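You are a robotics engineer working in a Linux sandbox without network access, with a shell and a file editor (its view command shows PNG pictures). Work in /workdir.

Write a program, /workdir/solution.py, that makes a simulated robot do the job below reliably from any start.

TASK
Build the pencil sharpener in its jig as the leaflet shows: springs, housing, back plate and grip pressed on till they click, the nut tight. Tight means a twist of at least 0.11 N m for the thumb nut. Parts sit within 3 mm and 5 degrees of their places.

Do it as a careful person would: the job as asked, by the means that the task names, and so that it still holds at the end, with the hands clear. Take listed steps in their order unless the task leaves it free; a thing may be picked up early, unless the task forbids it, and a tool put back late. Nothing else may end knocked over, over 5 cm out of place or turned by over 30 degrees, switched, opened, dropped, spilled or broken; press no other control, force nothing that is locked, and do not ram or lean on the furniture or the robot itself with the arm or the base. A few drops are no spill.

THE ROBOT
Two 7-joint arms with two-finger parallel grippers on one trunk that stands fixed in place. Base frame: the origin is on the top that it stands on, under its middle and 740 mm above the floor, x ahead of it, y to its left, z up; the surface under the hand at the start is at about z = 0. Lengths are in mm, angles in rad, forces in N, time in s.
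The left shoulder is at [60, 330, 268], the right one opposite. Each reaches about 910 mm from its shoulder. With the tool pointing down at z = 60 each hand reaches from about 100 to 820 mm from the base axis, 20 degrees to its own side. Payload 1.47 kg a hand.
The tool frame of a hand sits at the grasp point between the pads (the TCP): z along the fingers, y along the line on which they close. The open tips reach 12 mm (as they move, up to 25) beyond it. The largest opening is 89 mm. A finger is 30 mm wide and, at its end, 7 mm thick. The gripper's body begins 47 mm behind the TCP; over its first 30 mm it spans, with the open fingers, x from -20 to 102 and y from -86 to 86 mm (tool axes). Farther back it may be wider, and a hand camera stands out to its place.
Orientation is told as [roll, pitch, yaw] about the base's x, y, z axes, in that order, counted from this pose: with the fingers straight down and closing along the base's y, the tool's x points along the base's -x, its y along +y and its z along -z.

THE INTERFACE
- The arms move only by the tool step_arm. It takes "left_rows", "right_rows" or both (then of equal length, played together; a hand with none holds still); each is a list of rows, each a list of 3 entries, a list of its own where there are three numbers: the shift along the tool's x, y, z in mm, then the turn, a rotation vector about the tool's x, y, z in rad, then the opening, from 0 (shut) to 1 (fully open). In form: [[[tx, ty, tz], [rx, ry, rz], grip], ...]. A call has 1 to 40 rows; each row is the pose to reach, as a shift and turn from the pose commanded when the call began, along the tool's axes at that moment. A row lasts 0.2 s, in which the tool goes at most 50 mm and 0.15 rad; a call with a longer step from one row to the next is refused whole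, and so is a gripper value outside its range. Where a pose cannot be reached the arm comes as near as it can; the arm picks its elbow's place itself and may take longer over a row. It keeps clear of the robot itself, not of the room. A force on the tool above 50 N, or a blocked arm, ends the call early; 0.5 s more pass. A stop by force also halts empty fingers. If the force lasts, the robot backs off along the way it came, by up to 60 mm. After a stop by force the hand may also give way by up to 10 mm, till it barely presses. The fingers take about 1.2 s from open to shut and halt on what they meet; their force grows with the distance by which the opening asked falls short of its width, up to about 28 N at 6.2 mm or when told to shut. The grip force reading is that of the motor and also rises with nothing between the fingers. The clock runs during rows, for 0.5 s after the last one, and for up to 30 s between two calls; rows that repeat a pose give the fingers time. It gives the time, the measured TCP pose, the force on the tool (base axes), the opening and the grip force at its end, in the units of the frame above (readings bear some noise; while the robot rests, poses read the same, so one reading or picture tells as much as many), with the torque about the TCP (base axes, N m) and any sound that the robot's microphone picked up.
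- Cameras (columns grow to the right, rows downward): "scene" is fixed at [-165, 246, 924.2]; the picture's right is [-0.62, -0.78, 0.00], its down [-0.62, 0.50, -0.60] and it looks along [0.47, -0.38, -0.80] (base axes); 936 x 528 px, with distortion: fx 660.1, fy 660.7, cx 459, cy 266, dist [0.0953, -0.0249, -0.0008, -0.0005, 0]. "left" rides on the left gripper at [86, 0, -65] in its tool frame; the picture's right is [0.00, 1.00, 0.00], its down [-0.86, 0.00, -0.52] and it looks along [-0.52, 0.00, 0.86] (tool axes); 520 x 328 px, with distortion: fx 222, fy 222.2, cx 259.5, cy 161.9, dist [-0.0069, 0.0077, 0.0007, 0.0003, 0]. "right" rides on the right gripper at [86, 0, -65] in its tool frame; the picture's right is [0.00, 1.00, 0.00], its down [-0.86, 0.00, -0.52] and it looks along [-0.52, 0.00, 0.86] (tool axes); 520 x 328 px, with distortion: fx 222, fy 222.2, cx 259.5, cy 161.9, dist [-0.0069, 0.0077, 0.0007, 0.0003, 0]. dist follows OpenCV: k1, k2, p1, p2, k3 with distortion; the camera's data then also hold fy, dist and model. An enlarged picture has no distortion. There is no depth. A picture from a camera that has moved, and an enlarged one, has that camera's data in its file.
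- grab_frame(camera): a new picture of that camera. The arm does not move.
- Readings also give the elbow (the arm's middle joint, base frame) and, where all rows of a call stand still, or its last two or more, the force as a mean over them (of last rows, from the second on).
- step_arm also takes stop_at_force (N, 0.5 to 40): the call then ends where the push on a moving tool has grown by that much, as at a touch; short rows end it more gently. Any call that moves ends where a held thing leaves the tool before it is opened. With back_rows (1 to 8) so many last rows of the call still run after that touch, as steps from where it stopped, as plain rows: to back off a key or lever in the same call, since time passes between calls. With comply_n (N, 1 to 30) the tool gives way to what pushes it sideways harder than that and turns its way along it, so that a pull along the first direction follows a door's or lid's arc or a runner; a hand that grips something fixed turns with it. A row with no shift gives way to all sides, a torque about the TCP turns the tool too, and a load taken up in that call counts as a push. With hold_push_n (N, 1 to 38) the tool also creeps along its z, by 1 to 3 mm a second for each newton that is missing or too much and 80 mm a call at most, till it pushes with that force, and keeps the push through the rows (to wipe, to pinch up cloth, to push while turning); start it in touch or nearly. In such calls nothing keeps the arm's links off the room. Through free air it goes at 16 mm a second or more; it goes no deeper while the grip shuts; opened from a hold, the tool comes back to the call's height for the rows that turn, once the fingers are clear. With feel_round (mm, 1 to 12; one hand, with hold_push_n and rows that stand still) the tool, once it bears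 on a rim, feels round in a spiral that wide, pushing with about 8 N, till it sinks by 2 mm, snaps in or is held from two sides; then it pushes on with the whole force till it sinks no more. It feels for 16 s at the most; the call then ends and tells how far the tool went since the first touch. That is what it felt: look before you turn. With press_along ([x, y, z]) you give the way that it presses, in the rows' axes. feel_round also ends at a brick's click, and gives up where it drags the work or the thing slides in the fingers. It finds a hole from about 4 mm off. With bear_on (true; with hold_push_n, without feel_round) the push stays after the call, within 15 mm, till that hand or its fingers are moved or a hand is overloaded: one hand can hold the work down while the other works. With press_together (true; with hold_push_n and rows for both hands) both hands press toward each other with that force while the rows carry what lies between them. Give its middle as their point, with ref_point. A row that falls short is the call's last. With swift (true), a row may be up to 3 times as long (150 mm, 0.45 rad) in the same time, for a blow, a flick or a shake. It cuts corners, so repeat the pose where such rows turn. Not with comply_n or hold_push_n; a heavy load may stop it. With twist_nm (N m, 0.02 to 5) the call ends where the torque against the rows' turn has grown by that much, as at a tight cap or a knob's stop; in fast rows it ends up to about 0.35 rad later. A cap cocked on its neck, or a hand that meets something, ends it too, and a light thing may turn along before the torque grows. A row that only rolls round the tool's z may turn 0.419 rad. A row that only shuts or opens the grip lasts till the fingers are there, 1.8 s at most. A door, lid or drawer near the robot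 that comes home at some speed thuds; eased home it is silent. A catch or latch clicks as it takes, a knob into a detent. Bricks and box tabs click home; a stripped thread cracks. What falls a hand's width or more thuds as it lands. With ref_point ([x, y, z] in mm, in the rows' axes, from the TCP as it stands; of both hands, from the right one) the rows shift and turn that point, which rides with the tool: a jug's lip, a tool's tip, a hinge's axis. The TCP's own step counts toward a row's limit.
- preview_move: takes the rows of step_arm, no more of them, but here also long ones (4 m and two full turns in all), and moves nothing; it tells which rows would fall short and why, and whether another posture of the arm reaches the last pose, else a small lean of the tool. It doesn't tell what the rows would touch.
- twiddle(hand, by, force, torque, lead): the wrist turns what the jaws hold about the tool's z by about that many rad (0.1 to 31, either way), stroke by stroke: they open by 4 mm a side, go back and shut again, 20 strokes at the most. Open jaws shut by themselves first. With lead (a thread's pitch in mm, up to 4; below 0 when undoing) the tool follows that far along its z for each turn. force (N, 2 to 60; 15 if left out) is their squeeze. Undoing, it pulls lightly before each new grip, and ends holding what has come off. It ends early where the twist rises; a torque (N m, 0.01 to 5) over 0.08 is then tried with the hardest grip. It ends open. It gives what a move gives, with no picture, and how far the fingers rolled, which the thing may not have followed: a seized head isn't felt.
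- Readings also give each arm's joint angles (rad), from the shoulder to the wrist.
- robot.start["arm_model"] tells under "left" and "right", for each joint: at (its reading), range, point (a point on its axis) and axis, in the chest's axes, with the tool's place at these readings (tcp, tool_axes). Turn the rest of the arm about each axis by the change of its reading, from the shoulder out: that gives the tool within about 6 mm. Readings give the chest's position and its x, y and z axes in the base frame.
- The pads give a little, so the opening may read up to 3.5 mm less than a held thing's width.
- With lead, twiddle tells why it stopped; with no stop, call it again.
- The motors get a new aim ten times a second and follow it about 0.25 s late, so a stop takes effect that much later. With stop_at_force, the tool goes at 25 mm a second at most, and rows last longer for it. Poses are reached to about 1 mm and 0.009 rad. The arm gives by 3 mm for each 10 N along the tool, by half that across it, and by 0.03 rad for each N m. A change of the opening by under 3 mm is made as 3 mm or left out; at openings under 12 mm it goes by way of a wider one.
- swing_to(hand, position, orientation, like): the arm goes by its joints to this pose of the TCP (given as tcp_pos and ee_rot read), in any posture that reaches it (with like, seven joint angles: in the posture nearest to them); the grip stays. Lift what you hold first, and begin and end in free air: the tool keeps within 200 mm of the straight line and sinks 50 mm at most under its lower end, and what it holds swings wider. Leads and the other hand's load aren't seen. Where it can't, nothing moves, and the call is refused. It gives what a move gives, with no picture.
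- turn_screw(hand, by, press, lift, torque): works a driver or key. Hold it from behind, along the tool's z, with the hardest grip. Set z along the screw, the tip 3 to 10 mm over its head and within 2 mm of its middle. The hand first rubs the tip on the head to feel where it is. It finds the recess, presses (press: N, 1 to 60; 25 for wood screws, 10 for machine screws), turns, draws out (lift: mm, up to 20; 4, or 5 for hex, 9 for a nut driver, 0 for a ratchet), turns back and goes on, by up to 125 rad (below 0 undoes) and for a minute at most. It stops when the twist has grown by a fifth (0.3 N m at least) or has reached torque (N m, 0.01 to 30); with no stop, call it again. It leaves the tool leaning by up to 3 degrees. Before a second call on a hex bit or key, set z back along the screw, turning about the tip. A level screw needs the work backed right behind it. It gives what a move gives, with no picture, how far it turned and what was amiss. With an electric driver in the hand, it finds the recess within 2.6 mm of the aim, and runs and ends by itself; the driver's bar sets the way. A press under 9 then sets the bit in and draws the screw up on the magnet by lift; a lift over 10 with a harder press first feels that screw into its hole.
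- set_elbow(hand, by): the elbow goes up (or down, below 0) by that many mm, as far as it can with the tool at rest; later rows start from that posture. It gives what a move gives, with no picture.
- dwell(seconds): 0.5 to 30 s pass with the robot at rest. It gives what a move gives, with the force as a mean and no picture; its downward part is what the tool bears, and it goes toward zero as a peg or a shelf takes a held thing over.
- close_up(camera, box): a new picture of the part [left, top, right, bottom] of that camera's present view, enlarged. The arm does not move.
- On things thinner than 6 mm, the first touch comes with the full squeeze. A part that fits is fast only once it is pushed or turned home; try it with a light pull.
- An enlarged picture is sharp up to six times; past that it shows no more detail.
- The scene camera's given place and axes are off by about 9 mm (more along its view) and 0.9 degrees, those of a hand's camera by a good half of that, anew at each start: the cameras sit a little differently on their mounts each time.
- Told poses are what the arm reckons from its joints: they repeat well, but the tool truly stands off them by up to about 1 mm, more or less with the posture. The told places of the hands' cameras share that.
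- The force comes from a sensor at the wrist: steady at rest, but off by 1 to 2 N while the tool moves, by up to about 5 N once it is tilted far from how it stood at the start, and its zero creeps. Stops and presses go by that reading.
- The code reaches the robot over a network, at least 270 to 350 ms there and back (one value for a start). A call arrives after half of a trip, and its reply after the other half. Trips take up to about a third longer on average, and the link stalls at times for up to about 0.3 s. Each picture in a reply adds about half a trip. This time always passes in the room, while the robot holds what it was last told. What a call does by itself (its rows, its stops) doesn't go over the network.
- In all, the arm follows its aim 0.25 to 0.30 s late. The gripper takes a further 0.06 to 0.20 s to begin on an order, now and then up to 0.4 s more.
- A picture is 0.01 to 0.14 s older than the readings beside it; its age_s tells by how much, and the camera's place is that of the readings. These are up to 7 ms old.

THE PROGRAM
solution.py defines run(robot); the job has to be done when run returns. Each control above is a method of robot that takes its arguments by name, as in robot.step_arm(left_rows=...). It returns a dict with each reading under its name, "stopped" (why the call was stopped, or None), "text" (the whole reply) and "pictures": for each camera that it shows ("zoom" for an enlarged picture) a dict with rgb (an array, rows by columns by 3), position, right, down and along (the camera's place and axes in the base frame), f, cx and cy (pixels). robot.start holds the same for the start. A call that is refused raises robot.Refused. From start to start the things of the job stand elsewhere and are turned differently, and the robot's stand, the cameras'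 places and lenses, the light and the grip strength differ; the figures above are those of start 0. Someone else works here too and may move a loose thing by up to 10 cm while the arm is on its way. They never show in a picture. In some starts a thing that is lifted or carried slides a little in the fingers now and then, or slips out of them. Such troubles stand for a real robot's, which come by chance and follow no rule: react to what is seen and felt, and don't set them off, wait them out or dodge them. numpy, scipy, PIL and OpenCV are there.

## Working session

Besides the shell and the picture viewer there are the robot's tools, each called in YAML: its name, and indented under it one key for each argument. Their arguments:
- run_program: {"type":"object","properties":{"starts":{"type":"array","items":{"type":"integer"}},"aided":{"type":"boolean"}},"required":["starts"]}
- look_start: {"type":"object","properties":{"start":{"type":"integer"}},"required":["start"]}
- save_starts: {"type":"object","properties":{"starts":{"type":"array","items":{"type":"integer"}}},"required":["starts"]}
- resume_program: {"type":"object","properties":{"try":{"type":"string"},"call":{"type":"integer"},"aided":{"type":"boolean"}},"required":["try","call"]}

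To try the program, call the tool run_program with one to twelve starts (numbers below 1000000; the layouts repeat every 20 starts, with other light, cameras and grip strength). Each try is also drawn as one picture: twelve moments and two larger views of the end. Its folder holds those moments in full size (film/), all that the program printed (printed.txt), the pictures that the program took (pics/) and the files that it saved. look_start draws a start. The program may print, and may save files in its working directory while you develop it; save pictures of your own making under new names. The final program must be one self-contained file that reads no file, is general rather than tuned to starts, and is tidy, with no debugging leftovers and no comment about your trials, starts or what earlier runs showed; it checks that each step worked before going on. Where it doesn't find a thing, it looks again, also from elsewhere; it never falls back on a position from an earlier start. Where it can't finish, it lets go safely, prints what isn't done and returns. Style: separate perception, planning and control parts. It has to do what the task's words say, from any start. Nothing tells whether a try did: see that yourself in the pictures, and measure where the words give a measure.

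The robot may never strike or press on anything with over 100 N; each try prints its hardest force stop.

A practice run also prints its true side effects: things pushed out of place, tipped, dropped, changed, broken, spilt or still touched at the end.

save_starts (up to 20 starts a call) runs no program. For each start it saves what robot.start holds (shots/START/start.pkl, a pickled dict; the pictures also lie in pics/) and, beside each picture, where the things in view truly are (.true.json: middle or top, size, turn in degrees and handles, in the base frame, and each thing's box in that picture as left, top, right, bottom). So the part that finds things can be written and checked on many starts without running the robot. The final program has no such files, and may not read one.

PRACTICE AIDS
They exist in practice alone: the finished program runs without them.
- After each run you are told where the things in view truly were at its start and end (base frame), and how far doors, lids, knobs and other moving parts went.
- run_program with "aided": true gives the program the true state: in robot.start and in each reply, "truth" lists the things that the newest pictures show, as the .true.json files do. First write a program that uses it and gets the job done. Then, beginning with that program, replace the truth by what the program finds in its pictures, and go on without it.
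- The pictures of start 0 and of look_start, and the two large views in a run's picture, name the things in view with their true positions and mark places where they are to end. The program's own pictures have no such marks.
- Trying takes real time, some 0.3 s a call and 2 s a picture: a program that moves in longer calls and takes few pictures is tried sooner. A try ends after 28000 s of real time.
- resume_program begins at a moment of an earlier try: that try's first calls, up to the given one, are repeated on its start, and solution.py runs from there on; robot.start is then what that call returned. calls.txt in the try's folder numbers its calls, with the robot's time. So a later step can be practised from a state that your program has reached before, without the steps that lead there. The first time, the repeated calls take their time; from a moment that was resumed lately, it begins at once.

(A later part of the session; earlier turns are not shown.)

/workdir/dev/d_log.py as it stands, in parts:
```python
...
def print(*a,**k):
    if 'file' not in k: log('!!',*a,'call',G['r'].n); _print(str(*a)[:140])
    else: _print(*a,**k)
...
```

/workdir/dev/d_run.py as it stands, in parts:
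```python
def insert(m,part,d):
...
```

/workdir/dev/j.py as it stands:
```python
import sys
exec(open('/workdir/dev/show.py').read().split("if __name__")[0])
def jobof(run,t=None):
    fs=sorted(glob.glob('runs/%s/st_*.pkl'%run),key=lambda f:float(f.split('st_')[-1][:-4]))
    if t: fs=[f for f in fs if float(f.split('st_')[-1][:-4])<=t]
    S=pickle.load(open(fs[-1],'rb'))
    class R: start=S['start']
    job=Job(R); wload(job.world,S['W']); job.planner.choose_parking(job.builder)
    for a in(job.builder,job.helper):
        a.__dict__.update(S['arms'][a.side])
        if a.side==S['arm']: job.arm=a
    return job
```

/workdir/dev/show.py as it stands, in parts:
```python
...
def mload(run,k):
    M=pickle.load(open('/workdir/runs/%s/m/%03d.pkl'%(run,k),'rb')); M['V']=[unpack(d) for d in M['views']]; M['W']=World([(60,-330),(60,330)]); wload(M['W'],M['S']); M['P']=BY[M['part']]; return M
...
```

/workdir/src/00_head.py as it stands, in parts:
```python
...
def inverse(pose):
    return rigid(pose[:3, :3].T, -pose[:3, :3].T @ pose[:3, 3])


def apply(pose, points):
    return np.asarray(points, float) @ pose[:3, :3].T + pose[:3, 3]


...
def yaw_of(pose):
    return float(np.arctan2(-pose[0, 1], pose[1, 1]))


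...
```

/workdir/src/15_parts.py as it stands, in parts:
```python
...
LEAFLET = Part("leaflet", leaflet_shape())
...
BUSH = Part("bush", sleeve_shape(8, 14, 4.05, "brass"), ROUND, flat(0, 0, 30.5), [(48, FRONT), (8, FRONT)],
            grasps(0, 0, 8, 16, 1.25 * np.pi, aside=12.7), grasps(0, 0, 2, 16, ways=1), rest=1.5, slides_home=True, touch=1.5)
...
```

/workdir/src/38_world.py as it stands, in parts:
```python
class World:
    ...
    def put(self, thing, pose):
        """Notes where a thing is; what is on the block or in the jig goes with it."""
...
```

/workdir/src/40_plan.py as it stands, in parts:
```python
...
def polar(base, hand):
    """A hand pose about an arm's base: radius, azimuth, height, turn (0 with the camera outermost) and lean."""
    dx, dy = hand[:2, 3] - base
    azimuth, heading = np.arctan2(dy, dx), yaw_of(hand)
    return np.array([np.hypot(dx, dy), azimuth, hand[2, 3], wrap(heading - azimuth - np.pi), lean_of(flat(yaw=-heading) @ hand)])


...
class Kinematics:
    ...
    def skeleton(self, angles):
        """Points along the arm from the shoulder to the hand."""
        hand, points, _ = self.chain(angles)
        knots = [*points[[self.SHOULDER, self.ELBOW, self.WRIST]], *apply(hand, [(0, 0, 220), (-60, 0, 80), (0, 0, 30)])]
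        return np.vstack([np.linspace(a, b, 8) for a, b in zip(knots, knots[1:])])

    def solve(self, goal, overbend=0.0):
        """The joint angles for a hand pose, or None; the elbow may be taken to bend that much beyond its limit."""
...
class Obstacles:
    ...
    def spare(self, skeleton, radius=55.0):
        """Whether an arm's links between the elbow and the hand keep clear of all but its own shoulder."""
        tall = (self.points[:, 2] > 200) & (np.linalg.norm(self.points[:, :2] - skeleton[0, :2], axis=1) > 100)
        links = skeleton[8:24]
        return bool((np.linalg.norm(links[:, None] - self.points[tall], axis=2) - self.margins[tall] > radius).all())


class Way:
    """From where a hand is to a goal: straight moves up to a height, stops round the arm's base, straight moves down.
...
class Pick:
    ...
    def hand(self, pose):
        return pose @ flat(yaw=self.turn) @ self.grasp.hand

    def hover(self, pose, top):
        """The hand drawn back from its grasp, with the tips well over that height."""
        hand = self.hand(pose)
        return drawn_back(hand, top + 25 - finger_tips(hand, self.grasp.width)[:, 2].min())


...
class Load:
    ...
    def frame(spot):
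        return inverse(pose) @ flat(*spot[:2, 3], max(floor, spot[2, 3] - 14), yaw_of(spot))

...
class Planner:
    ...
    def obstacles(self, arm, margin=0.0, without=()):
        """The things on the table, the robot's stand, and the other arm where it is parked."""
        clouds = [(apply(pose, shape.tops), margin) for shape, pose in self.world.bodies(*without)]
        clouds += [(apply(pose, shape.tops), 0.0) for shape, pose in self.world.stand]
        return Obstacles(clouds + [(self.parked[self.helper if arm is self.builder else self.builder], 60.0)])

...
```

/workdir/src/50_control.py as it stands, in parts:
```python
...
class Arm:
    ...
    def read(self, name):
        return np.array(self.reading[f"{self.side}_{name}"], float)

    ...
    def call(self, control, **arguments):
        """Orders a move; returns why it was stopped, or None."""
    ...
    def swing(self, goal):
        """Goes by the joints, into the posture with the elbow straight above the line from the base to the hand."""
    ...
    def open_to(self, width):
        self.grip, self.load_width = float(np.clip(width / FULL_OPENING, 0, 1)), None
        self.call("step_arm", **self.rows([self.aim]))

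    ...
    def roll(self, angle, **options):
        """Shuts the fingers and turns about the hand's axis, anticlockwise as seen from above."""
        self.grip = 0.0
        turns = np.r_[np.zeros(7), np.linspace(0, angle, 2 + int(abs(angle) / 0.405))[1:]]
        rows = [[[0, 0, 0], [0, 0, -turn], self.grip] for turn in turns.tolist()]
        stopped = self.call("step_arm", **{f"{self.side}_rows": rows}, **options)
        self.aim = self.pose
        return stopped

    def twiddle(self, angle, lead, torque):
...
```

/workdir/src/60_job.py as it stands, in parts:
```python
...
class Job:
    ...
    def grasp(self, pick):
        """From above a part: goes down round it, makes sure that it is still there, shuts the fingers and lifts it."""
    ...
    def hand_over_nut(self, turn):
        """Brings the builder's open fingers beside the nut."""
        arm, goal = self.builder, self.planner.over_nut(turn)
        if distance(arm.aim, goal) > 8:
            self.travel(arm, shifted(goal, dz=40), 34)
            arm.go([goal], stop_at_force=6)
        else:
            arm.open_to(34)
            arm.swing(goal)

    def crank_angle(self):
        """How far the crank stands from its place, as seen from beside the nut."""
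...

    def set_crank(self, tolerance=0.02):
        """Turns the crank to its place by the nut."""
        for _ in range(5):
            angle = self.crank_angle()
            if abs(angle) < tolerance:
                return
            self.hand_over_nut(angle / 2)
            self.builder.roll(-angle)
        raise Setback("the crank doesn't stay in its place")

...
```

```bash
cd /workdir; sed -n 186,215p runs/046_start109/log.txt | cut -c1-200 | grep -v locate; cat > /tmp/a.py <<'E'
exec(open('/workdir/dev/j.py').read())
np.set_printoptions(suppress=True,linewidth=200,precision=2)
job=jobof('046_start109',700); W=job.world; P=job.planner; print(W.frame[:3,3], yaw_of(W.frame), W.poses[LEAFLET][:3,3], yaw_of(W.poses[LEAFLET]))
M=mload('046_start109',86); W.put(BUSH,M['pose'])
for k in range(4):
    pick=P.pick(BUSH); pose=W.poses[BUSH]; arm=pick.arm; print(pick.cost,pick.grasp.lean)
    hov=pick.hover(pose,16)
    for h in (pick.hand(pose),hov,*Way(arm,hov,125,0,lambda h:True).descent[::-1]):
        a=arm.joints.solve(h,0.135); print(h[:3,3],polar(arm.base,h), None if a is None else (apply(inverse(W.frame),arm.joints.skeleton(a))[:,:2].max(0).round(),P.obstacles(arm).spare(arm.joints.skeleton(a))))
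    P.refused.append((arm,pick.hand(pose)))
E
python /tmp/a.py 2>&1 | cut -c1-200 | head -40; sed -n '428,430p' runs/046_start109/calls.txt | cut -c1-300
```

```text
   seek_fallen 086 bush 0.76 at [329.81 159.92   8.12] tilt 1.57 views 6 truth[-0.1  0.4 -1.1] yaw -103.0 tilt 90
   approach right FETCH [560.37   1.06  66.04  -1.3    0.  ] w16 aside-13 lean0 c2.9 t781.1
   grasp w 14.8 now 14.8 F[ 0.  -0.2 -0.7]
   # 464 step_arm touch  [331.0, 164.5, 26.8] t 806.2
   set_down [563.56   1.07  61.8    1.84  -0.05]
   # 469 preview right hand would fall short: row 9, 10, 11 (row 9: the arm is stretched; short by 1.0 mm and 0.122 rad; another posture of the arm reaches the last pose)
   approach right FETCH [578.6    0.99  70.92  -1.22   0.65] w16 aside13 lean0.65 c1.9 t824.4
   grasp w 14.8 now 14.8 F[-0.4  0.1  0.4]
   # 489 step_arm touch  [359.8, 107.2, 27.5] t 850.2
   set_down [529.71   0.97  62.5   -1.21  -0.92]
   approach right fit [526.31   0.92  64.11   0.27  -0.  ] w16 aside12.7 lean0.0 c0.1 t863.9
   grasp w 15.6 now 15.6 F[ 0.1 -0.5 -0.5]
[ 246.35 -170.33    0.91] -0.003141994168397203 [ 516.13 -199.85    0.42] 0.15588219370831227
2.8933038020207293 0
[333.92 158.9   25.95] [560.37   1.06  25.95  -1.3    0.  ] (array([145., 330.]), True)
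[333.92 158.9   65.95] [560.37   1.06  65.95  -1.3    0.  ] (array([145., 329.]), True)
[333.92 158.9  125.  ] [560.37   1.06 125.    -1.3    0.  ] (array([145., 330.]), True)
[333.92 158.9  125.  ] [560.37   1.06 125.    -1.3    0.  ] (array([145., 330.]), True)
3.696601921370476 0.65
[326.51 160.74  30.55] [558.4    1.07  30.55  -1.32   0.65] (array([208., 327.]), True)
[356.02 153.39  70.55] [566.8    1.02  70.55  -1.27   0.65] (array([238., 320.]), True)
[356.02 153.39 125.  ] [566.8    1.02 125.    -1.27   0.65] (array([238., 320.]), True)
[356.02 153.39 125.  ] [566.8    1.02 125.    -1.27  -0.  ] (array([167., 324.]), True)
4.498916468576524 0.47
[321.34 162.03  30.49] [557.09   1.08  30.49  -1.33   0.47] (array([171., 329.]), True)
[341.06 157.12  70.49] [562.35   1.05  70.49  -1.29   0.47] (array([190., 325.]), True)
[341.06 157.12 125.  ] [562.35   1.05 125.    -1.29   0.47] (array([190., 324.]), True)
[341.06 157.12 125.  ] [562.35   1.05 125.    -1.29   0.47] (array([190., 324.]), True)
5.298931877845559 0
[321.31 162.04  25.95] [557.08   1.08  25.95  -1.33   0.  ] (array([132., 333.]), True)
[321.31 162.04  65.95] [557.08   1.08  65.95  -1.33   0.  ] (array([132., 333.]), True)
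[321.31 162.04 125.  ] [557.08   1.08 125.    -1.33   0.  ] (array([132., 333.]), True)
[321.31 162.04 125.  ] [557.08   1.08 125.    -1.33   0.  ] (array([132., 333.]), True)
428 730.6 s preview_move
429 733.8 s step_arm
430 737.5 s step_arm
```

```bash
cd /workdir; cat > /tmp/e.py <<'E'
import sys; sys.path.insert(0,'dev'); from rep import rep
rep('50_control.py',
'''        """Shuts the fingers and turns about the hand's axis, anticlockwise as seen from above."""
        self.grip = 0.0
        turns = np.r_[np.zeros(7), np.linspace(0, angle, 2 + int(abs(angle) / 0.405))[1:]]
        rows = [[[0, 0, 0], [0, 0, -turn], self.grip] for turn in turns.tolist()]
        stopped = self.call("step_arm", **{f"{self.side}_rows": rows}, **options)
        self.aim = self.pose
        return stopped
''','''        """Shuts the fingers, turns about the hand's axis, anticlockwise as seen from above, and opens them again."""
        opening, turns = self.opening, np.r_[np.zeros(7), np.linspace(0, angle, 2 + int(abs(angle) / 0.405))[1:]]
        stopped = self.call("step_arm", **{f"{self.side}_rows": [[[0, 0, 0], [0, 0, -turn], 0.0] for turn in turns.tolist()]}, **options)
        self.aim = self.pose
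        self.open_to(opening)
        return stopped
''')
rep('60_job.py',
'''        else:
            arm.open_to(34)
            arm.swing(goal)
''','''            return
        if arm.opening < 33:
            arm.open_to(34)
        arm.swing(goal)
''',
'''    def set_crank(self, tolerance=0.02):
        """Turns the crank to its place by the nut."""
        for _ in range(5):
            angle = self.crank_angle()
            if abs(angle) < tolerance:
                return
            self.hand_over_nut(angle / 2)
            self.builder.roll(-angle)
''','''    def set_crank(self, tolerance=0.025):
        """Turns the crank to its place by the nut.  The pads pull the nut's flats into line, so each turn begins where the last ended."""
        turn = np.inf
        for _ in range(6):
            angle = self.crank_angle()
            if abs(angle) < tolerance:
                return
            turn = turn if abs(turn - angle) < 2.6 else angle / 2
            self.hand_over_nut(turn)
            self.builder.roll(-angle)
            turn -= angle
''')
E
python /tmp/e.py; for s in 108 109 114 120 122 124 125 136; do echo "-- $s"; awk '/== fit the spindle/,/== saved after fit the spindle/' runs/046_start$s/log.txt | grep -E 'seek_fallen|DROP|locate spindle|locate_held|seated|fitted spindle' | cut -c1-170 | awk '/DROP/{p=1} p' | head -14; done
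```

```text
-- 108
DROP B spindle [ 281.78 -206.87   71.84]
   seek_fallen 107 spindle 0.42 at [ 300.37 -232.58   31.61] tilt 1.93 views 6 truth[ 0.   0.8 -0.8] yaw 3.0 tilt 111
   seek_fallen 108 spindle 0.32 at [ 302.06 -231.41    9.37] tilt 1.65 views 6 truth[ 2.3 -0.5  3.5] yaw 3.0 tilt 111
   seek_fallen 109 spindle 0.29 at [ 232.19 -224.32   16.54] tilt 1.67 views 6 truth[-10.4   5.    3.9] yaw 3.0 tilt 111
   seek_fallen 110 spindle 0.35 at [ 288.21 -246.24   10.  ] tilt 1.66 views 6 truth[11.5  1.6  3.9] yaw 3.0 tilt 111
   seek_fallen 111 spindle 0.38 at [ 220.11 -223.29    8.95] tilt 1.63 views 6 truth[ 1.5 -8.4  3.7] yaw 3.0 tilt 111
   seek_fallen 112 spindle 0.46 at [ 302.79 -245.76    9.04] tilt 1.63 views 6 truth[-1.1  5.1  4.3] yaw 3.0 tilt 111
   seek_fallen 113 spindle 0.27 at [296.28 101.86   0.38] tilt 0.01 views 6 truth[ -36.7 -326.2  -29.4] yaw 3.0 tilt 111
   seek_fallen 114 spindle 0.44 at [-238.35   98.71    9.17] tilt 1.63 views 6 truth[ 459.2 -321.8    4. ] yaw 3.0 tilt 111
  115 locate spindle 0.12 [-2.6 -2.2 0.7|-0.056 0.067 0.005] False truth[-0.9  4.7  4.4] yaw 3.0 tilt 111
   seek_fallen 116 spindle 0.37 at [ 300.16 -232.36   30.79] tilt 1.93 views 6 truth[ 0.2  0.4 -0. ] yaw 3.0 tilt 111
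   seek_fallen 117 spindle 0.31 at [ 287.91 -240.87    8.54] tilt 1.62 views 6 truth[13.2 -1.1  3.7] yaw 3.0 tilt 111
   seek_fallen 118 spindle 0.34 at [ 294.76 -233.86    9.09] tilt 1.64 views 6 truth[ 8.9 -1.1  3.5] yaw 3.0 tilt 111
   seek_fallen 119 spindle 0.33 at [ 287.62 -246.47    9.71] tilt 1.65 views 6 truth[11.8  1.3  3.9] yaw 3.0 tilt 111
-- 109
DROP B spindle [ 358.23 -260.03   67.59]
   seek_fallen 133 spindle 0.42 at [ 377.49 -309.6     9.25] tilt 1.64 views 6 truth[ 0.   0.4 -0.7] yaw -158.0 tilt 95
   seek_fallen 134 spindle 0.54 at [ 378.98 -310.47    9.46] tilt 1.65 views 6 truth[1.  1.5 0.6] yaw -158.0 tilt 95
   seek_fallen 135 spindle 0.25 at [ -84.8  -107.84    9.92] tilt 1.65 views 6 truth[ 476.5 -201.9   -0. ] yaw -158.0 tilt 95
   seek_fallen 136 spindle 0.47 at [ 375.33 -310.35    9.77] tilt 1.65 views 6 truth[2.8 1.2 0.1] yaw -158.0 tilt 95
   seek_fallen 137 spindle 0.39 at [-129.5   205.67   16.84] tilt 1.67 views 6 truth[ 553.8 -552.9   -0.1] yaw -158.0 tilt 95
   seek_fallen 138 spindle 0.40 at [ 415.73 -802.22   16.69] tilt 1.67 views 6 truth[  5.1 434.3  -0. ] yaw -158.0 tilt 95
   seek_fallen 139 spindle 0.44 at [ 373.31 -317.15    9.5 ] tilt 1.64 views 6 truth[ 3.8  7.9 -0.1] yaw -158.0 tilt 95
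   seek_fallen 140 spindle 0.34 at [-234.25  122.57    9.36] tilt 1.64 views 6 truth[ 659.4 -473.4   -0. ] yaw -158.0 tilt 95
  141 locate spindle 0.34 [1.4 1.2 -0.4|0.011 -0.013 -0.001] True truth[2.2 1.3 0.6] yaw -158.0 tilt 95
  142 locate spindle 0.33 [0.3 0.4 -0.9|0.007 -0.008 -0.001] True truth[2.3 0.4 0.7] yaw -158.0 tilt 95
  143 locate_held spindle 0.37 (firm 0.37 loose 0.38) [0.6 0.4 -1.0|-0.007 0.007 -0.030]  truth[2.4 0.5 1. ] yaw -158.0 tilt 94
  144 locate_held spindle 0.35 (firm 0.35 loose 0.36) [0.4 0.5 -1.1|-0.010 -0.001 -0.029]  truth[1.9 0.4 1.1] yaw -158.0 tilt 94
  145 locate_held spindle 0.36 (firm 0.36 loose 0.38) [0.3 0.4 -1.1|-0.009 -0.000 0.022]  truth[0.6 1.9 0.1] yaw 149.0 tilt 0
-- 114
DROP C spindle [ 295.57 -119.25   99.45]
   seek_fallen 075 spindle 0.51 at [ 298.08 -119.34   43.37] tilt 0.77 views 6 truth[-0.2  0.4 -0.2] yaw -153.0 tilt 44
   seek_fallen 076 spindle 0.28 at [ 175.39 -127.61   16.38] tilt 1.66 views 6 truth[50.3 -2.1 61.9] yaw -153.0 tilt 44
   seek_fallen 077 spindle 0.33 at [328.02 268.07   0.4 ] tilt 0.00 views 6 truth[ -61.  -397.5   28.6] yaw -153.0 tilt 44
   seek_fallen 078 spindle 0.33 at [258.27 -71.36   9.87] tilt 1.66 views 6 truth[ 42.3 -80.   61.6] yaw -153.0 tilt 44
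   seek_fallen 079 spindle 0.34 at [-50.37 335.27   0.32] tilt 0.03 views 6 truth[ 320.7 -461.5   28.7] yaw -153.0 tilt 44
   seek_fallen 080 spindle 0.36 at [ 389.78 -775.72    9.67] tilt 1.65 views 6 truth[-164.9  649.9   61.4] yaw -153.0 tilt 44
   seek_fallen 081 spindle 0.29 at [ 419.56 -265.94    9.45] tilt 1.65 views 6 truth[-194.4  144.9   62. ] yaw -153.0 tilt 44
   seek_fallen 082 spindle 0.46 at [-86.1  173.35  16.49] tilt 1.67 views 6 truth[ 368.9 -261.    62. ] yaw -153.0 tilt 44
   seek_fallen 083 spindle 0.25 at [ 247.48 -143.    105.41] tilt 2.62 views 6 truth[3.7 8.2 3.6] yaw -153.0 tilt 44
   seek_fallen 084 spindle 0.28 at [ 175.45 -127.6    16.24] tilt 1.66 views 6 truth[50.3 -3.5 61.9] yaw -153.0 tilt 44
   seek_fallen 085 spindle 0.33 at [326.29 276.57   0.4 ] tilt 0.00 views 6 truth[ -58.4 -405.8   28.6] yaw -153.0 tilt 44
   seek_fallen 086 spindle 0.32 at [206.35 -35.45   9.1 ] tilt 1.64 views 6 truth[ 23.5 -70.7  61.7] yaw -153.0 tilt 44
   seek_fallen 087 spindle 0.34 at [-49.84 335.66   0.33] tilt 0.04 views 6 truth[ 320.2 -461.4   28.7] yaw -153.0 tilt 44
-- 120
DROP B spindle [ 300.67 -221.14   71.71]
   seek_fallen 081 spindle 0.42 at [ 269.83 -265.85    8.97] tilt 1.64 views 6 truth[ 0.9 -0.5 -0. ] yaw -144.0 tilt 95
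   seek_fallen 082 spindle 0.50 at [ 268.39 -267.06    9.13] tilt 1.64 views 6 truth[-3.5 -3.6 -4.3] yaw -144.0 tilt 95
   seek_fallen 083 spindle 0.54 at [ 271.28 -264.68    8.97] tilt 1.64 views 6 truth[-0.2 -1.5 -1.6] yaw -144.0 tilt 95
   seek_fallen 084 spindle 0.47 at [ 272.74 -263.86    9.2 ] tilt 1.64 views 6 truth[-3.8 -4.1 -4.5] yaw -144.0 tilt 95
   seek_fallen 085 spindle 0.51 at [ 272.64 -263.09    9.49] tilt 1.65 views 6 truth[-0.7 -2.2 -0.9] yaw -144.0 tilt 95
   seek_fallen 086 spindle 0.56 at [ 274.26 -265.01    8.93] tilt 1.63 views 6 truth[-7.1 -4.2 -4. ] yaw -144.0 tilt 95
   seek_fallen 087 spindle 0.47 at [ 260.28 -260.04    9.2 ] tilt 1.64 views 6 truth[ 6.6 -9.4 -4.5] yaw -144.0 tilt 95
   seek_fallen 088 spindle 0.47 at [ 267.52 -267.56    9.16] tilt 1.64 views 6 truth[-3.9 -3.8 -4. ] yaw -144.0 tilt 95
  089 locate spindle 0.34 [-3.0 -3.4 1.0|-0.020 0.018 0.002] True truth[-3.9 -2.9 -4. ] yaw -144.0 tilt 95
  090 locate spindle 0.33 [-0.1 -0.0 -0.1|0.000 -0.000 -0.000] True truth[-3.9 -2.8 -3.9] yaw -144.0 tilt 95
  091 locate_held spindle 0.40 (firm 0.40 loose 0.40) [-0.0 0.2 -0.1|-0.000 -0.003 -0.012]  truth[-3.5 -3.7 -3.7] yaw -145.0 tilt 94
  092 locate_held spindle 0.31 (firm 0.31 loose 0.33) [-0.1 0.2 -0.1|-0.000 0.002 -0.010]  truth[-3.9 -2.7 -3.7] yaw -145.0 tilt 94
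  093 locate_held spindle 0.31 (firm 0.31 loose 0.33) [-0.1 0.3 -0.1|0.000 0.005 -0.009]  truth[-4.  -2.6 -3.8] yaw -145.0 tilt 94
-- 122
DROP B spindle [ 323.57 -272.02   75.62]
   seek_fallen 107 spindle 0.44 at [ 331.95 -295.51    8.88] tilt 1.65 views 6 truth[-0.   0.6  0.4] yaw -119.0 tilt 95
   seek_fallen 108 spindle 0.45 at [ 335.11 -291.39    9.19] tilt 1.64 views 6 truth[-3.9 -5.4 -4.4] yaw -119.0 tilt 95
   seek_fallen 109 spindle 0.50 at [ 331.35 -295.49    8.99] tilt 1.64 views 6 truth[ 0.4  0.2 -0.2] yaw -119.0 tilt 95
   seek_fallen 110 spindle 0.41 at [ 323.95 -300.44    8.63] tilt 1.63 views 6 truth[ 5.2  0.2 -4.5] yaw -119.0 tilt 95
   seek_fallen 111 spindle 0.49 at [ 336.21 -286.21    9.39] tilt 1.65 views 6 truth[-2.8 -5.7 -2.8] yaw -119.0 tilt 95
   seek_fallen 112 spindle 0.69 at [ 327.59 -305.78    8.45] tilt 1.62 views 6 truth[-0.7  2.7 -0.4] yaw -119.0 tilt 95
  113 locate spindle 0.18 [3.5 -0.7 -1.7|0.005 0.022 0.001] False truth[-4.6 -0.1 -0.4] yaw -119.0 tilt 95
   seek_fallen 114 spindle 0.43 at [ 332.05 -295.51    9.9 ] tilt 1.66 views 6 truth[-1.1 -1.7 -4.4] yaw -119.0 tilt 95
   seek_fallen 115 spindle 0.43 at [ 335.13 -291.26    9.13] tilt 1.64 views 6 truth[-3.8 -5.3 -4.5] yaw -119.0 tilt 95
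   seek_fallen 116 spindle 0.45 at [ 336.33 -292.83   16.75] tilt 1.67 views 6 truth[-5.4 -2.9 -4. ] yaw -119.0 tilt 95
   seek_fallen 117 spindle 0.52 at [ 332.56 -294.15   10.04] tilt 1.66 views 6 truth[-2.8 -5.2 -4. ] yaw -119.0 tilt 95
   seek_fallen 118 spindle 0.42 at [ 327.48 -293.58    9.48] tilt 1.64 views 6 truth[ 4.7 -1.2 -4. ] yaw -119.0 tilt 95
   seek_fallen 119 spindle 0.37 at [ 334.62 -294.4     8.05] tilt 1.61 views 6 truth[-1.6  1.5 -4. ] yaw -119.0 tilt 95
-- 124
DROP B spindle [ 386.9  -180.32   71.74]
   seek_fallen 092 spindle 0.47 at [ 371.43 -196.4     9.48] tilt 1.66 views 6 truth[ 0.6  0.5 -0.1] yaw 3.0 tilt 95
   seek_fallen 093 spindle 0.61 at [ 374.88 -196.54    9.93] tilt 1.65 views 6 truth[-0.3  0.5 -4.2] yaw 3.0 tilt 95
  094 locate spindle 0.38 [-2.0 -2.2 1.1|-0.028 0.023 0.003] True truth[ 1.2 -0.4 -4. ] yaw 3.0 tilt 95
  095 locate spindle 0.49 [-0.1 0.2 -0.3|0.001 -0.001 -0.000] True truth[ 1.2 -0.  -3.8] yaw 3.0 tilt 95
  096 locate_held spindle 0.47 (firm 0.47 loose 0.64) [-0.0 -0.0 -1.0|0.003 0.002 -0.009]  truth[ 1.3  0.8 -3.5] yaw 3.0 tilt 94
  097 locate_held spindle 0.43 (firm 0.43 loose 0.39) [0.0 -0.0 -1.1|0.003 0.005 -0.010]  truth[ 1.3  0.1 -3.8] yaw 3.0 tilt 94
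  098 locate_held spindle 0.43 (firm 0.43 loose 0.38) [0.0 -0.0 -1.1|0.003 0.005 -0.011]  truth[ 1.3  0.1 -3.8] yaw 3.0 tilt 94
  099 locate spindle 0.24 [0.3 0.6 -1.9|0.003 -0.003 -0.000] False truth[-1.4  2.6 -4.1] yaw 48.0 tilt 95
   seek_fallen 100 spindle 0.44 at [349.08 -94.33  20.47] tilt 1.80 views 6 truth[ 0.4  2.1 -2.8] yaw 48.0 tilt 95
   seek_fallen 101 spindle 0.50 at [ 350.73 -103.04    9.32] tilt 1.49 views 6 truth[-6.2  2.3 -7.7] yaw 48.0 tilt 95
   seek_fallen 102 spindle 0.42 at [349.48 -98.06   7.58] tilt 1.60 views 6 truth[-2.5 -0.4 -4.1] yaw 48.0 tilt 95
   seek_fallen 103 spindle 0.51 at [342.83 -97.86   9.49] tilt 1.64 views 6 truth[ 6.7  2.3 -4.4] yaw 48.0 tilt 95
   seek_fallen 104 spindle 0.34 at [379.52 245.1    0.4 ] tilt 0.00 views 6 truth[ -64.4 -311.8  -37.4] yaw 48.0 tilt 95
-- 125
DROP C spindle [ 295.17 -119.38   98.64]
   seek_fallen 080 spindle 0.56 at [ 296.16 -120.41   44.08] tilt 0.76 views 6 truth[-0.3  0.2 -0.5] yaw 167.0 tilt 43
   seek_fallen 081 spindle 0.38 at [369.2  -10.56   9.41] tilt 1.65 views 6 truth[ -61.5 -113.    65.5] yaw 167.0 tilt 43
   seek_fallen 082 spindle 0.28 at [ 270.55 -127.03    0.3 ] tilt 0.03 views 6 truth[-1.4 -2.  29.7] yaw 167.0 tilt 43
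   seek_fallen 083 spindle 0.44 at [255.14 -70.16   9.67] tilt 1.65 views 6 truth[ 46.4 -81.4  62.7] yaw 167.0 tilt 43
   seek_fallen 084 spindle 0.26 at [301.17 -66.26   0.4 ] tilt 0.00 views 6 truth[-32.1 -61.3  29.6] yaw 167.0 tilt 43
   seek_fallen 085 spindle 0.38 at [ 469.15 -772.73    9.78] tilt 1.66 views 6 truth[-245.3  644.7   62.4] yaw 167.0 tilt 43
   seek_fallen 086 spindle 0.31 at [240.53 287.05   9.97] tilt 1.66 views 6 truth[ -12.7 -398.1   62.6] yaw 167.0 tilt 43
   seek_fallen 087 spindle 0.45 at [207.6  -36.55   9.62] tilt 1.65 views 6 truth[ 22.4 -70.6  62.9] yaw 167.0 tilt 43
   seek_fallen 088 spindle 0.56 at [ 296.2  -120.19   43.51] tilt 0.76 views 6 truth[-0.3 -0.1  0.1] yaw 167.0 tilt 43
   seek_fallen 089 spindle 0.29 at [ 163.33 -137.16    9.57] tilt 1.65 views 6 truth[61.2  2.2 66.6] yaw 167.0 tilt 43
   seek_fallen 090 spindle 0.26 at [ 269.43 -127.25    0.23] tilt 0.03 views 6 truth[-0.7 -1.7 29.7] yaw 167.0 tilt 43
   seek_fallen 091 spindle 0.42 at [207.45 -37.17   9.45] tilt 1.64 views 6 truth[ 22.7 -69.7  63. ] yaw 167.0 tilt 43
   seek_fallen 092 spindle 0.27 at [300.69 -66.24   0.4 ] tilt 0.00 views 6 truth[-31.6 -61.3  29.6] yaw 167.0 tilt 43
-- 136
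DROP B spindle [ 371.52 -236.13   73.02]
   seek_fallen 151 spindle 0.53 at [ 373.06 -108.71    9.44] tilt 1.65 views 6 truth[-0.8  0.8 -0.3] yaw 123.0 tilt 95
   seek_fallen 152 spindle 0.47 at [ 374.01 -108.71   10.03] tilt 1.66 views 6 truth[-1.8  0.7 -0.4] yaw 123.0 tilt 95
   seek_fallen 153 spindle 0.44 at [ 352.57 -115.87    0.4 ] tilt 0.00 views 6 truth[-13.5 -11.6 -37.4] yaw 123.0 tilt 95
   seek_fallen 154 spindle 0.25 at [-101.84 -306.59    9.13] tilt 1.63 views 6 truth[436.3 135.5  -4. ] yaw 123.0 tilt 95
   seek_fallen 155 spindle 0.55 at [ 373.48 -108.61    9.38] tilt 1.65 views 6 truth[-1.2  0.6 -0.3] yaw 123.0 tilt 95
   seek_fallen 156 spindle 0.41 at [ 390.22 -809.52    9.57] tilt 1.65 views 6 truth[-15.  665.1  -4.5] yaw 123.0 tilt 95
   seek_fallen 157 spindle 0.37 at [ 338.63 -133.58    0.49] tilt 0.02 views 6 truth[ -5.3   1.8 -37.4] yaw 123.0 tilt 95
   seek_fallen 158 spindle 0.48 at [ 368.86 -124.57    9.26] tilt 1.64 views 6 truth[ 2.7 18.2 -4. ] yaw 123.0 tilt 95
  159 locate spindle 0.56 [-0.1 0.0 0.3|0.001 0.006 0.000] True truth[-0.8  0.7 -0.3] yaw 123.0 tilt 95
  160 locate spindle 0.57 [-0.1 -0.0 0.6|0.000 0.000 0.000] True truth[-0.4  1.1 -0.3] yaw 123.0 tilt 95
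  161 locate_held spindle 0.61 (firm 0.61 loose 0.61) [-0.2 0.6 -0.4|-0.004 -0.003 0.024]  truth[-0.5  0.4 -0.2] yaw 124.0 tilt 94
  162 locate_held spindle 0.47 (firm 0.47 loose 0.48) [-0.2 0.5 -0.5|-0.003 -0.003 0.026]  truth[-0.7 -0.1 -0.2] yaw 124.0 tilt 94
  163 locate_held spindle 0.47 (firm 0.47 loose 0.48) [-0.1 0.4 -0.5|-0.003 -0.004 0.025]  truth[-0.6 -0.1 -0.1] yaw 124.0 tilt 94
```

```bash
cd /workdir; python dev/crop.py 046_start109:133 046_start120:81 046_start122:107 2>&1 | cut -c1-200 | tail -3; cp pics/o.png pics/o1.png; RAW=1 python dev/crop.py 046_start109:133 046_start120:81 046_start122:107; cat src/20_view.py
```

```text
# =============================================================================
# Perception
# =============================================================================

class View:
    """An undistorted picture by a hand's camera (x right, y down, z along the view), and how the hand stood."""

    def __init__(self, picture, hand, mount, opening):
        self.rgb = picture["rgb"]
        self.focal = picture["f"]
        self.centre = np.array([picture["cx"], picture["cy"]])
        self.size = np.array(self.rgb.shape[1::-1])
        self.hand, self.opening, self.fingers = hand, opening, (fingers_shape(opening), hand)
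        self.pose = hand @ mount
        self._slopes = {}

    @cached_property
    def channels(self):
        """Brightness and two colour differences."""
        r, g, b = cv2.split(self.rgb.astype(np.float32))
        return cv2.merge([(r + g + b) / 3, r - g, (r + g) / 2 - b])

    def free_of(self, bodies=()):
        """One in the picture; zero at its border and where the fingers or these bodies are."""
        mask = np.zeros(self.size[::-1], np.float32)
        mask[1:-1, 1:-1] = 1
        for shape, pose in (self.fingers, *bodies):
            for prism in shape.prisms:
                pixels = self.project(apply(pose, prism.corners)).clip(-9999, 9999).astype(np.int32)
                cv2.fillConvexPoly(mask, cv2.convexHull(pixels), 0)
        return cv2.erode(mask, np.ones((7, 7)))

    @cached_property
    def clear(self):
        return self.free_of()

    def sample(self, picture, points):
        """A picture's values where these points show; zero outside it."""
        if not len(points):
            return np.zeros((0, *picture.shape[2:]))
        pixels = self.project(points).astype(np.float32)
        rows = pixels.reshape(len(pixels), -1, 2)
        values = cv2.remap(picture, rows[..., 0], rows[..., 1], cv2.INTER_LINEAR)
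        return values.reshape(*pixels.shape[:-1], *picture.shape[2:])

    def tints(self, points, bodies):
        """Brightness, red over green and yellow over blue, as logarithms, at those of the points that can be seen."""
        points = points[(self.sample(self.clear, points) > 0.99) & ~hidden(points, self.pose[:3, 3], bodies)]
        r, g, b = np.log(self.sample(self.rgb, points) + 6.0).T
        return np.c_[(r + g + b) / 3, r - g, (r + g) / 2 - b]

    def project(self, points):
        local = (points - self.pose[:3, 3]) @ self.pose[:3, :3]
        return self.centre + self.focal * local[..., :2] / np.maximum(local[..., 2:], 1.0)

    def rays(self, pixels):
        pixels = (np.asarray(pixels, float) - self.centre) / self.focal
        return np.concatenate([pixels, np.ones_like(pixels[..., :1])], -1) @ self.pose[:3, :3].T

    def onto_plane(self, pixels, z):
        rays = self.rays(pixels)
        return self.pose[:3, 3] + rays * (z - self.pose[2, 3]) / np.minimum(rays[..., 2:], -1e-3)

    def contains(self, pixels, margin=3):
        return ((pixels > margin) & (pixels < self.size - 1 - margin)).all(-1)

    def slopes(self, blur):
        """The channels' gradients by column and by row, and the brightness."""
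        if blur not in self._slopes:
            picture = cv2.GaussianBlur(self.channels, (0, 0), blur)
            self._slopes[blur] = [cv2.Scharr(picture, -1, dx, 1 - dx, scale=blur / 32) for dx in (1, 0)]
            self._slopes[blur].append(picture[..., 0] + 25.0)
        return self._slopes[blur]

    def edge_strength(self, pixels, normals, offsets, blur):
        """At places along each normal: the slope across the edge, and its contrast if it runs the expected way."""
        tangents = normals[:, ::-1] * [-1, 1]
        across = along = level = 0.0
        for slide in (-1.5 * blur, 0.0, 1.5 * blur):
            at = ((pixels + slide * tangents)[:, None] + offsets[:, None] * normals[:, None]).astype(np.float32)
            gx, gy, light = (cv2.remap(g, at[..., 0], at[..., 1], cv2.INTER_LINEAR, borderMode=cv2.BORDER_REPLICATE)
                             for g in self.slopes(blur))
            across = across + gx * normals[:, None, :1] + gy * normals[:, None, 1:]
            along = along + gx * tangents[:, None, :1] + gy * tangents[:, None, 1:]
            level = level + light
        size = np.linalg.norm(across, axis=2)
        return size, np.maximum(0.0, size - 0.8 * np.linalg.norm(along, axis=2)) / level


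def hidden(points, eye, bodies):
    """Which points the bodies, as (shape, pose), hide from the eye."""
    result = np.zeros(len(points), bool)
    for shape, pose in bodies:
        back = inverse(pose)
        local, local_eye = apply(back, points), apply(back, eye)
        behind = np.flatnonzero(~result & shape.bounds.blocks(local, local_eye))
        for prism in shape.prisms:
            if len(behind) and not prism.clear:
                hit = prism.blocks(local[behind], local_eye)
                result[behind[hit]], behind = True, behind[~hit]
    return result


def contour(shape, pose, eye):
    """The shape's edge points as seen from the eye: places, tangents, outward directions and which of them exist."""
    points, tangents, outward, radius, _ = shape.edges
    standing = (radius > 0) & (np.abs(tangents[:, 2]) > 0.99)
    points, tangents, outward = apply(pose, points), tangents @ pose[:3, :3].T, outward @ pose[:3, :3].T
    sight = unit(points - eye)
    side = unit(np.cross(tangents, sight))
    facing = (side * outward).sum(1)
    side[facing < -1e-6] *= -1
    on_corner = np.abs(outward).sum(1) > 1e-6
    exists = ~(standing & on_corner & (np.abs(facing) < 0.7))
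    outward = np.where(standing[:, None], side, outward)
    on_silhouette = standing | ((outward * sight).sum(1) > -0.35)
    side = np.where(on_silhouette[:, None], side, unit(outward + 0.5 * pose[:3, 2]))
    return points + radius[:, None] * side, tangents, outward, exists


class EdgeTrace:
    """The visible edge points of a shape in one view, with the picture's edges along their normals."""

    def __init__(self, view, shape, pose, others, reach, blur=1.0):
        eye = view.pose[:3, 3]
        points, tangents, outward, exists = contour(shape, pose, eye)
        pixels = view.project(points)
        index = np.flatnonzero(exists & view.contains(pixels))
        index = index[~hidden(points[index] + 0.25 * outward[index], eye, [(shape, pose)])]
        free = points[index] + 0.25 * outward[index] + 0.8 * unit(eye - points[index])
        index = index[~hidden(free, eye, [view.fingers, *others])]
        self.view, self.index = view, index
        self.points, self.pixels = points[index], pixels[index]
        run = view.project(self.points + 0.01 * tangents[index]) - self.pixels
        self.normals = unit(run)[:, ::-1] * [1, -1]
        self.scale = view.focal / np.linalg.norm(pose[:3, 3] - eye)
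        self.weights = shape.edges[4][index] * np.minimum(1.0, np.linalg.norm(run, axis=1) / 0.01 / self.scale + 0.1)
        steps = int(np.ceil(max(4.0, reach * self.scale) / (0.6 * blur)))
        self.offsets = np.arange(-steps, steps + 1) * 0.6 * blur
        if len(index):
            size, strength = view.edge_strength(self.pixels, self.normals, self.offsets, blur)
            self._find_peaks(size, strength)

    def _find_peaks(self, size, strength):
        before, here, after = size[:, :-2], size[:, 1:-1], size[:, 2:]
        peak = (here > before) & (here >= after)
        quality = strength[:, 1:-1] ** 2
        quality = np.where(peak, quality / (quality + 0.025 ** 2), 0.0)
        bend = np.minimum(before - 2 * here + after, -1e-9)
        place = self.offsets[1:-1] + np.clip(0.5 * (before - after) / bend, -1, 1) * (self.offsets[1] - self.offsets[0])
        best = np.argsort(-quality, axis=1)[:, :max(4, len(self.offsets) // 8)]
        self.peaks, self.quality = np.take_along_axis(place, best, 1), np.take_along_axis(quality, best, 1)

    def displacement(self, points):
        return ((self.view.project(points) - self.pixels) * self.normals).sum(-1)

    def match(self, shift, width):
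        """For edge points shifted along their normals: how far off the picture's edge is, and how sure that is."""
        miss = self.peaks - shift[:, None]
        share = self.quality * np.exp(-0.5 * (miss / width) ** 2)
        total = share.sum(1)
        return (share * miss).sum(1) / (total + 1e-9), total / (total + 0.25), share.max(1)
```

View /workdir/pics/o1.png

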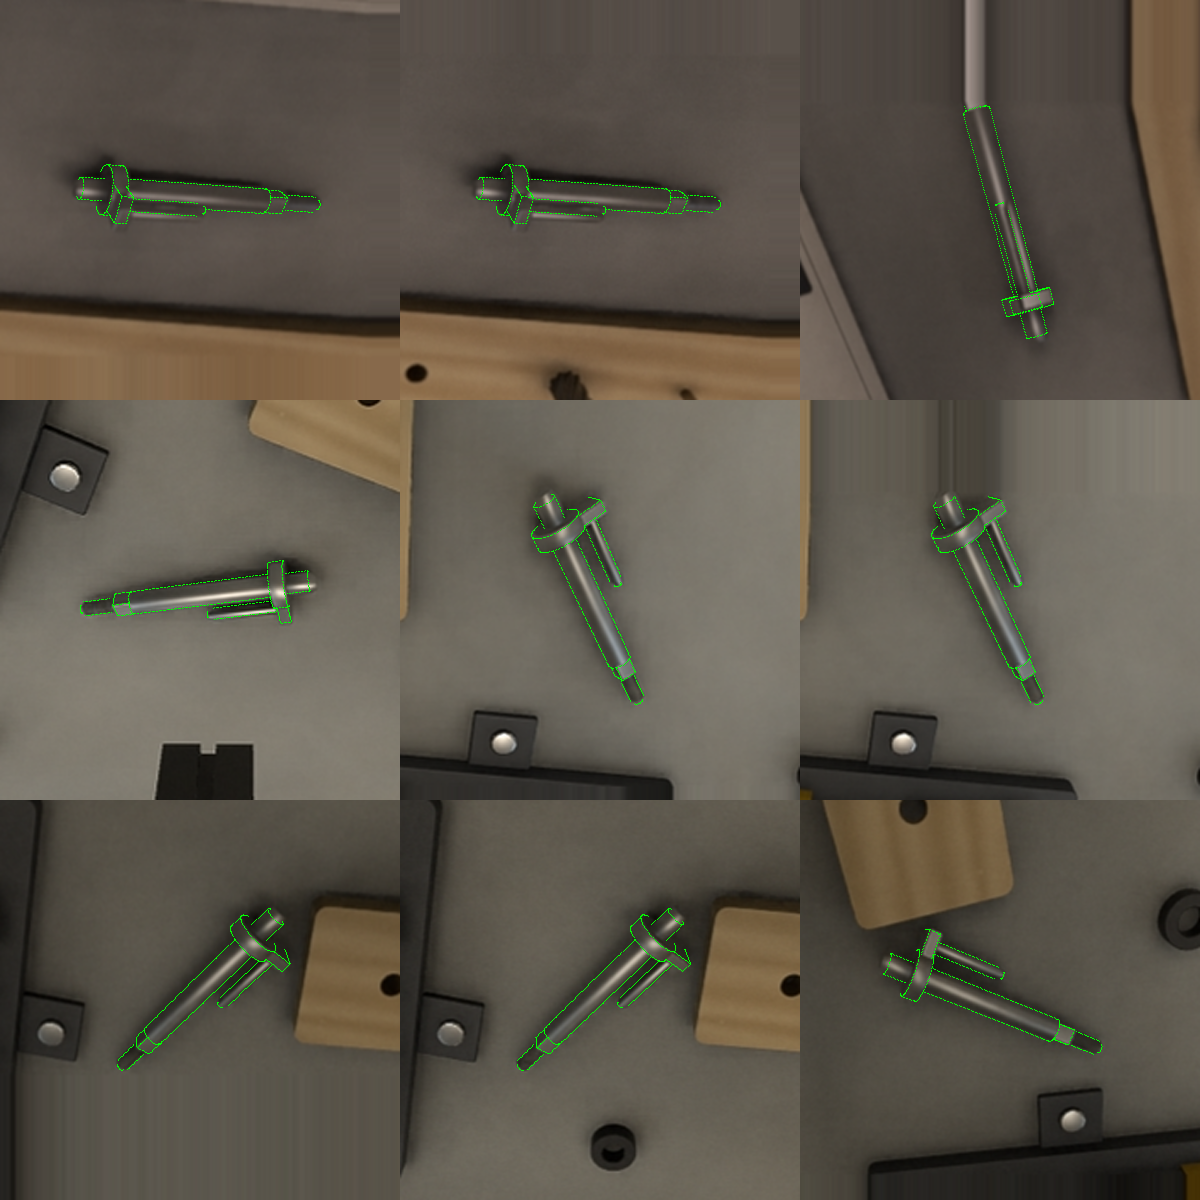

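```bash
cd /workdir; for d in runs/04[4-6]_*; do echo "$(basename $d) $(awk '/== fit the spindle/,/== saved after fit the roller/' $d/log.txt | grep -E '(locate_fitted|seated) spindle' | sed -E 's/.*(locate_fitted|seated) spindle ([0-9.]+).*seat \[.*\|[-0-9.]+ [-0-9.]+ ([-0-9.]+)\].*yaw ([-0-9.]+).*/\2 (\3 \4)/' | head -4 | tr '\n' ' ') | $(grep 'seated roller' $d/log.txt | awk '{print $4,$(NF-1)}' | tr '\n' ' ')"; done | cut -c1-200; grep -h 'seated' runs/04[4-6]_*/log.txt | grep True | sed -E 's/^ *[0-9]+ seated (.*) ([01]\.[0-9][0-9]) \[.*/\1:\2/' | sort | awk -F: '{a[$1]=a[$1]" "$2} END{for(k in a){n=split(a[k],b," "); print k,b[1],b[2],b[3],b[4],"...",b[int(n/2)],b[n],n}}'
```

```text
044_start101 0.65 (0.021 -180.0) 0.65 (0.021 -180.0) 0.68 (0.015 -180.0) 0.68 (0.042 180.0)  | 0.67 tilt 
044_start102 0.67 (0.123 -172.0) 0.67 (0.123 -172.0) 0.64 (0.118 -172.0) 0.67 (0.132 -173.0)  | 0.56 tilt 
044_start103 0.61 (0.006 135.0) 0.61 (0.006 135.0) 0.66 (0.003 135.0) 0.64 (0.043 136.0)  | 0.57 tilt 
044_start106 0.61 (0.033 -179.0) 0.61 (0.033 -179.0) 0.63 (0.014 -179.0) 0.69 (0.025 -179.0)  | 0.68 tilt 
044_start112 0.60 (-0.024 178.0) 0.60 (-0.024 178.0) 0.62 (-0.010 178.0) 0.66 (-0.018 180.0)  | 0.61 tilt 
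044_start113 0.61 (0.025 -179.0) 0.61 (0.025 -179.0) 0.65 (0.010 -179.0) 0.60 (0.047 -180.0)  | 0.65 tilt 
045_start100 0.67 (-0.054 176.0) 0.67 (-0.054 176.0) 0.66 (-0.040 176.0) 0.70 (-0.074 176.0)  | 0.76 tilt 
045_start104 0.65 (0.024 -178.0) 0.65 (0.024 -178.0) 0.69 (0.018 -178.0) 0.70 (0.040 -178.0)  | 0.63 tilt 
045_start105 0.61 (0.030 -178.0) 0.61 (0.030 -178.0) 0.63 (0.015 -178.0) 0.61 (0.035 -179.0)  | 0.63 tilt 
045_start110 0.64 (0.021 -179.0) 0.64 (0.021 -179.0) 0.67 (0.014 -179.0) 0.67 (0.064 -178.0)  | 0.62 tilt 
045_start111 0.68 (0.044 -178.0) 0.67 (0.044 -178.0) 0.67 (0.005 -178.0) 0.67 (0.023 -179.0)  | 0.65 tilt 
045_start115 0.70 (0.014 -178.0) 0.70 (0.014 -178.0) 0.69 (0.004 -178.0) 0.69 (0.005 -179.0)  | 0.66 tilt 
045_start116 0.66 (-0.014 179.0) 0.66 (-0.014 179.0) 0.69 (0.007 179.0) 0.70 (-0.019 -180.0)  | 0.66 tilt 
045_start117 0.70 (-0.008 178.0) 0.65 (0.058 178.0) 0.68 (-0.028 178.0) 0.72 (-0.043 177.0)  | 0.58 tilt 
045_start118 0.63 (-0.004 180.0) 0.63 (-0.004 180.0) 0.60 (0.009 180.0) 0.63 (0.056 -178.0)  | 0.61 tilt 
045_start119 0.70 (-0.011 179.0) 0.70 (-0.011 179.0) 0.67 (-0.023 179.0) 0.62 (-0.015 179.0)  | 0.68 tilt 
045_start123 0.69 (0.007 136.0) 0.69 (0.007 136.0) 0.67 (-0.001 136.0) 0.71 (-0.003 134.0)  | 0.56 tilt 
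045_start126 0.67 (0.010 -179.0) 0.67 (0.010 -179.0) 0.69 (-0.001 -179.0) 0.73 (0.002 -180.0)  | 0.66 tilt 
046_start107  | 
046_start108  | 
046_start109 0.53 (-0.481 146.0) 0.44 (-0.124 146.0) 0.30 (-0.481 146.0) 0.32 (-0.481 149.0)  | 0.31 tilt 
046_start114  | 
046_start120 0.52 (0.586 34.0) 0.46 (-0.214 34.0)  | 
046_start122 0.49 (0.001 30.0) 0.47 (-0.212 30.0) 0.51 (0.019 30.0) 0.53 (0.502 31.0)  | 0.30 tilt 0.31 tilt 
046_start123 0.68 (0.022 138.0) 0.68 (0.022 138.0) 0.69 (0.027 138.0) 0.67 (0.039 138.0)  | 0.53 tilt 
046_start124 0.70 (0.023 -178.0) 0.70 (0.023 -178.0) 0.68 (0.018 -178.0) 0.67 (0.070 -177.0)  | 0.65 tilt 
046_start125  | 
046_start132  | 
046_start136 0.67 (-0.016 179.0) 0.67 (-0.016 179.0) 0.66 (0.006 179.0) 0.67 (-0.005 180.0)  | 0.63 tilt 
046_start143 0.65 (0.022 134.0) 0.65 (0.022 134.0) 0.67 (0.014 134.0) 0.65 (0.065 137.0)  | 0.63 tilt 
spring 1 0.51 0.54 0.55 0.55 ... 0.58 0.63 30
spring 2 0.55 0.55 0.55 0.56 ... 0.59 0.65 30
spindle 0.44 0.46 0.47 0.60 ... 0.65 0.70 25
chuck 0.55 0.58 0.58 0.58 ... 0.64 0.71 30
bush 0.80 0.80 0.80 0.82 ... 0.86 0.91 29
roller 0.31 0.31 0.53 0.56 ... 0.63 0.76 24
thumb nut 0.74 0.75 0.75 0.75 ... 0.77 0.80 43
ring gear 0.28 0.52 0.55 0.56 ... 0.60 0.67 22
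drawer 0.49 0.50 0.50 0.50 ... 0.55 0.61 28
crank 0.76 0.85 0.85 0.86 ... 0.87 0.91 22
back plate 0.72 0.72 0.74 0.75 ... 0.78 0.83 22
housing 0.74 0.74 0.74 0.75 ... 0.80 0.85 22
grip 0.57 0.57 0.59 0.60 ... 0.63 0.67 19
front plate 0.61 0.62 0.64 0.64 ... 0.68 0.70 30
collar 0.68 0.69 0.69 0.69 ... 0.71 0.74 22
```

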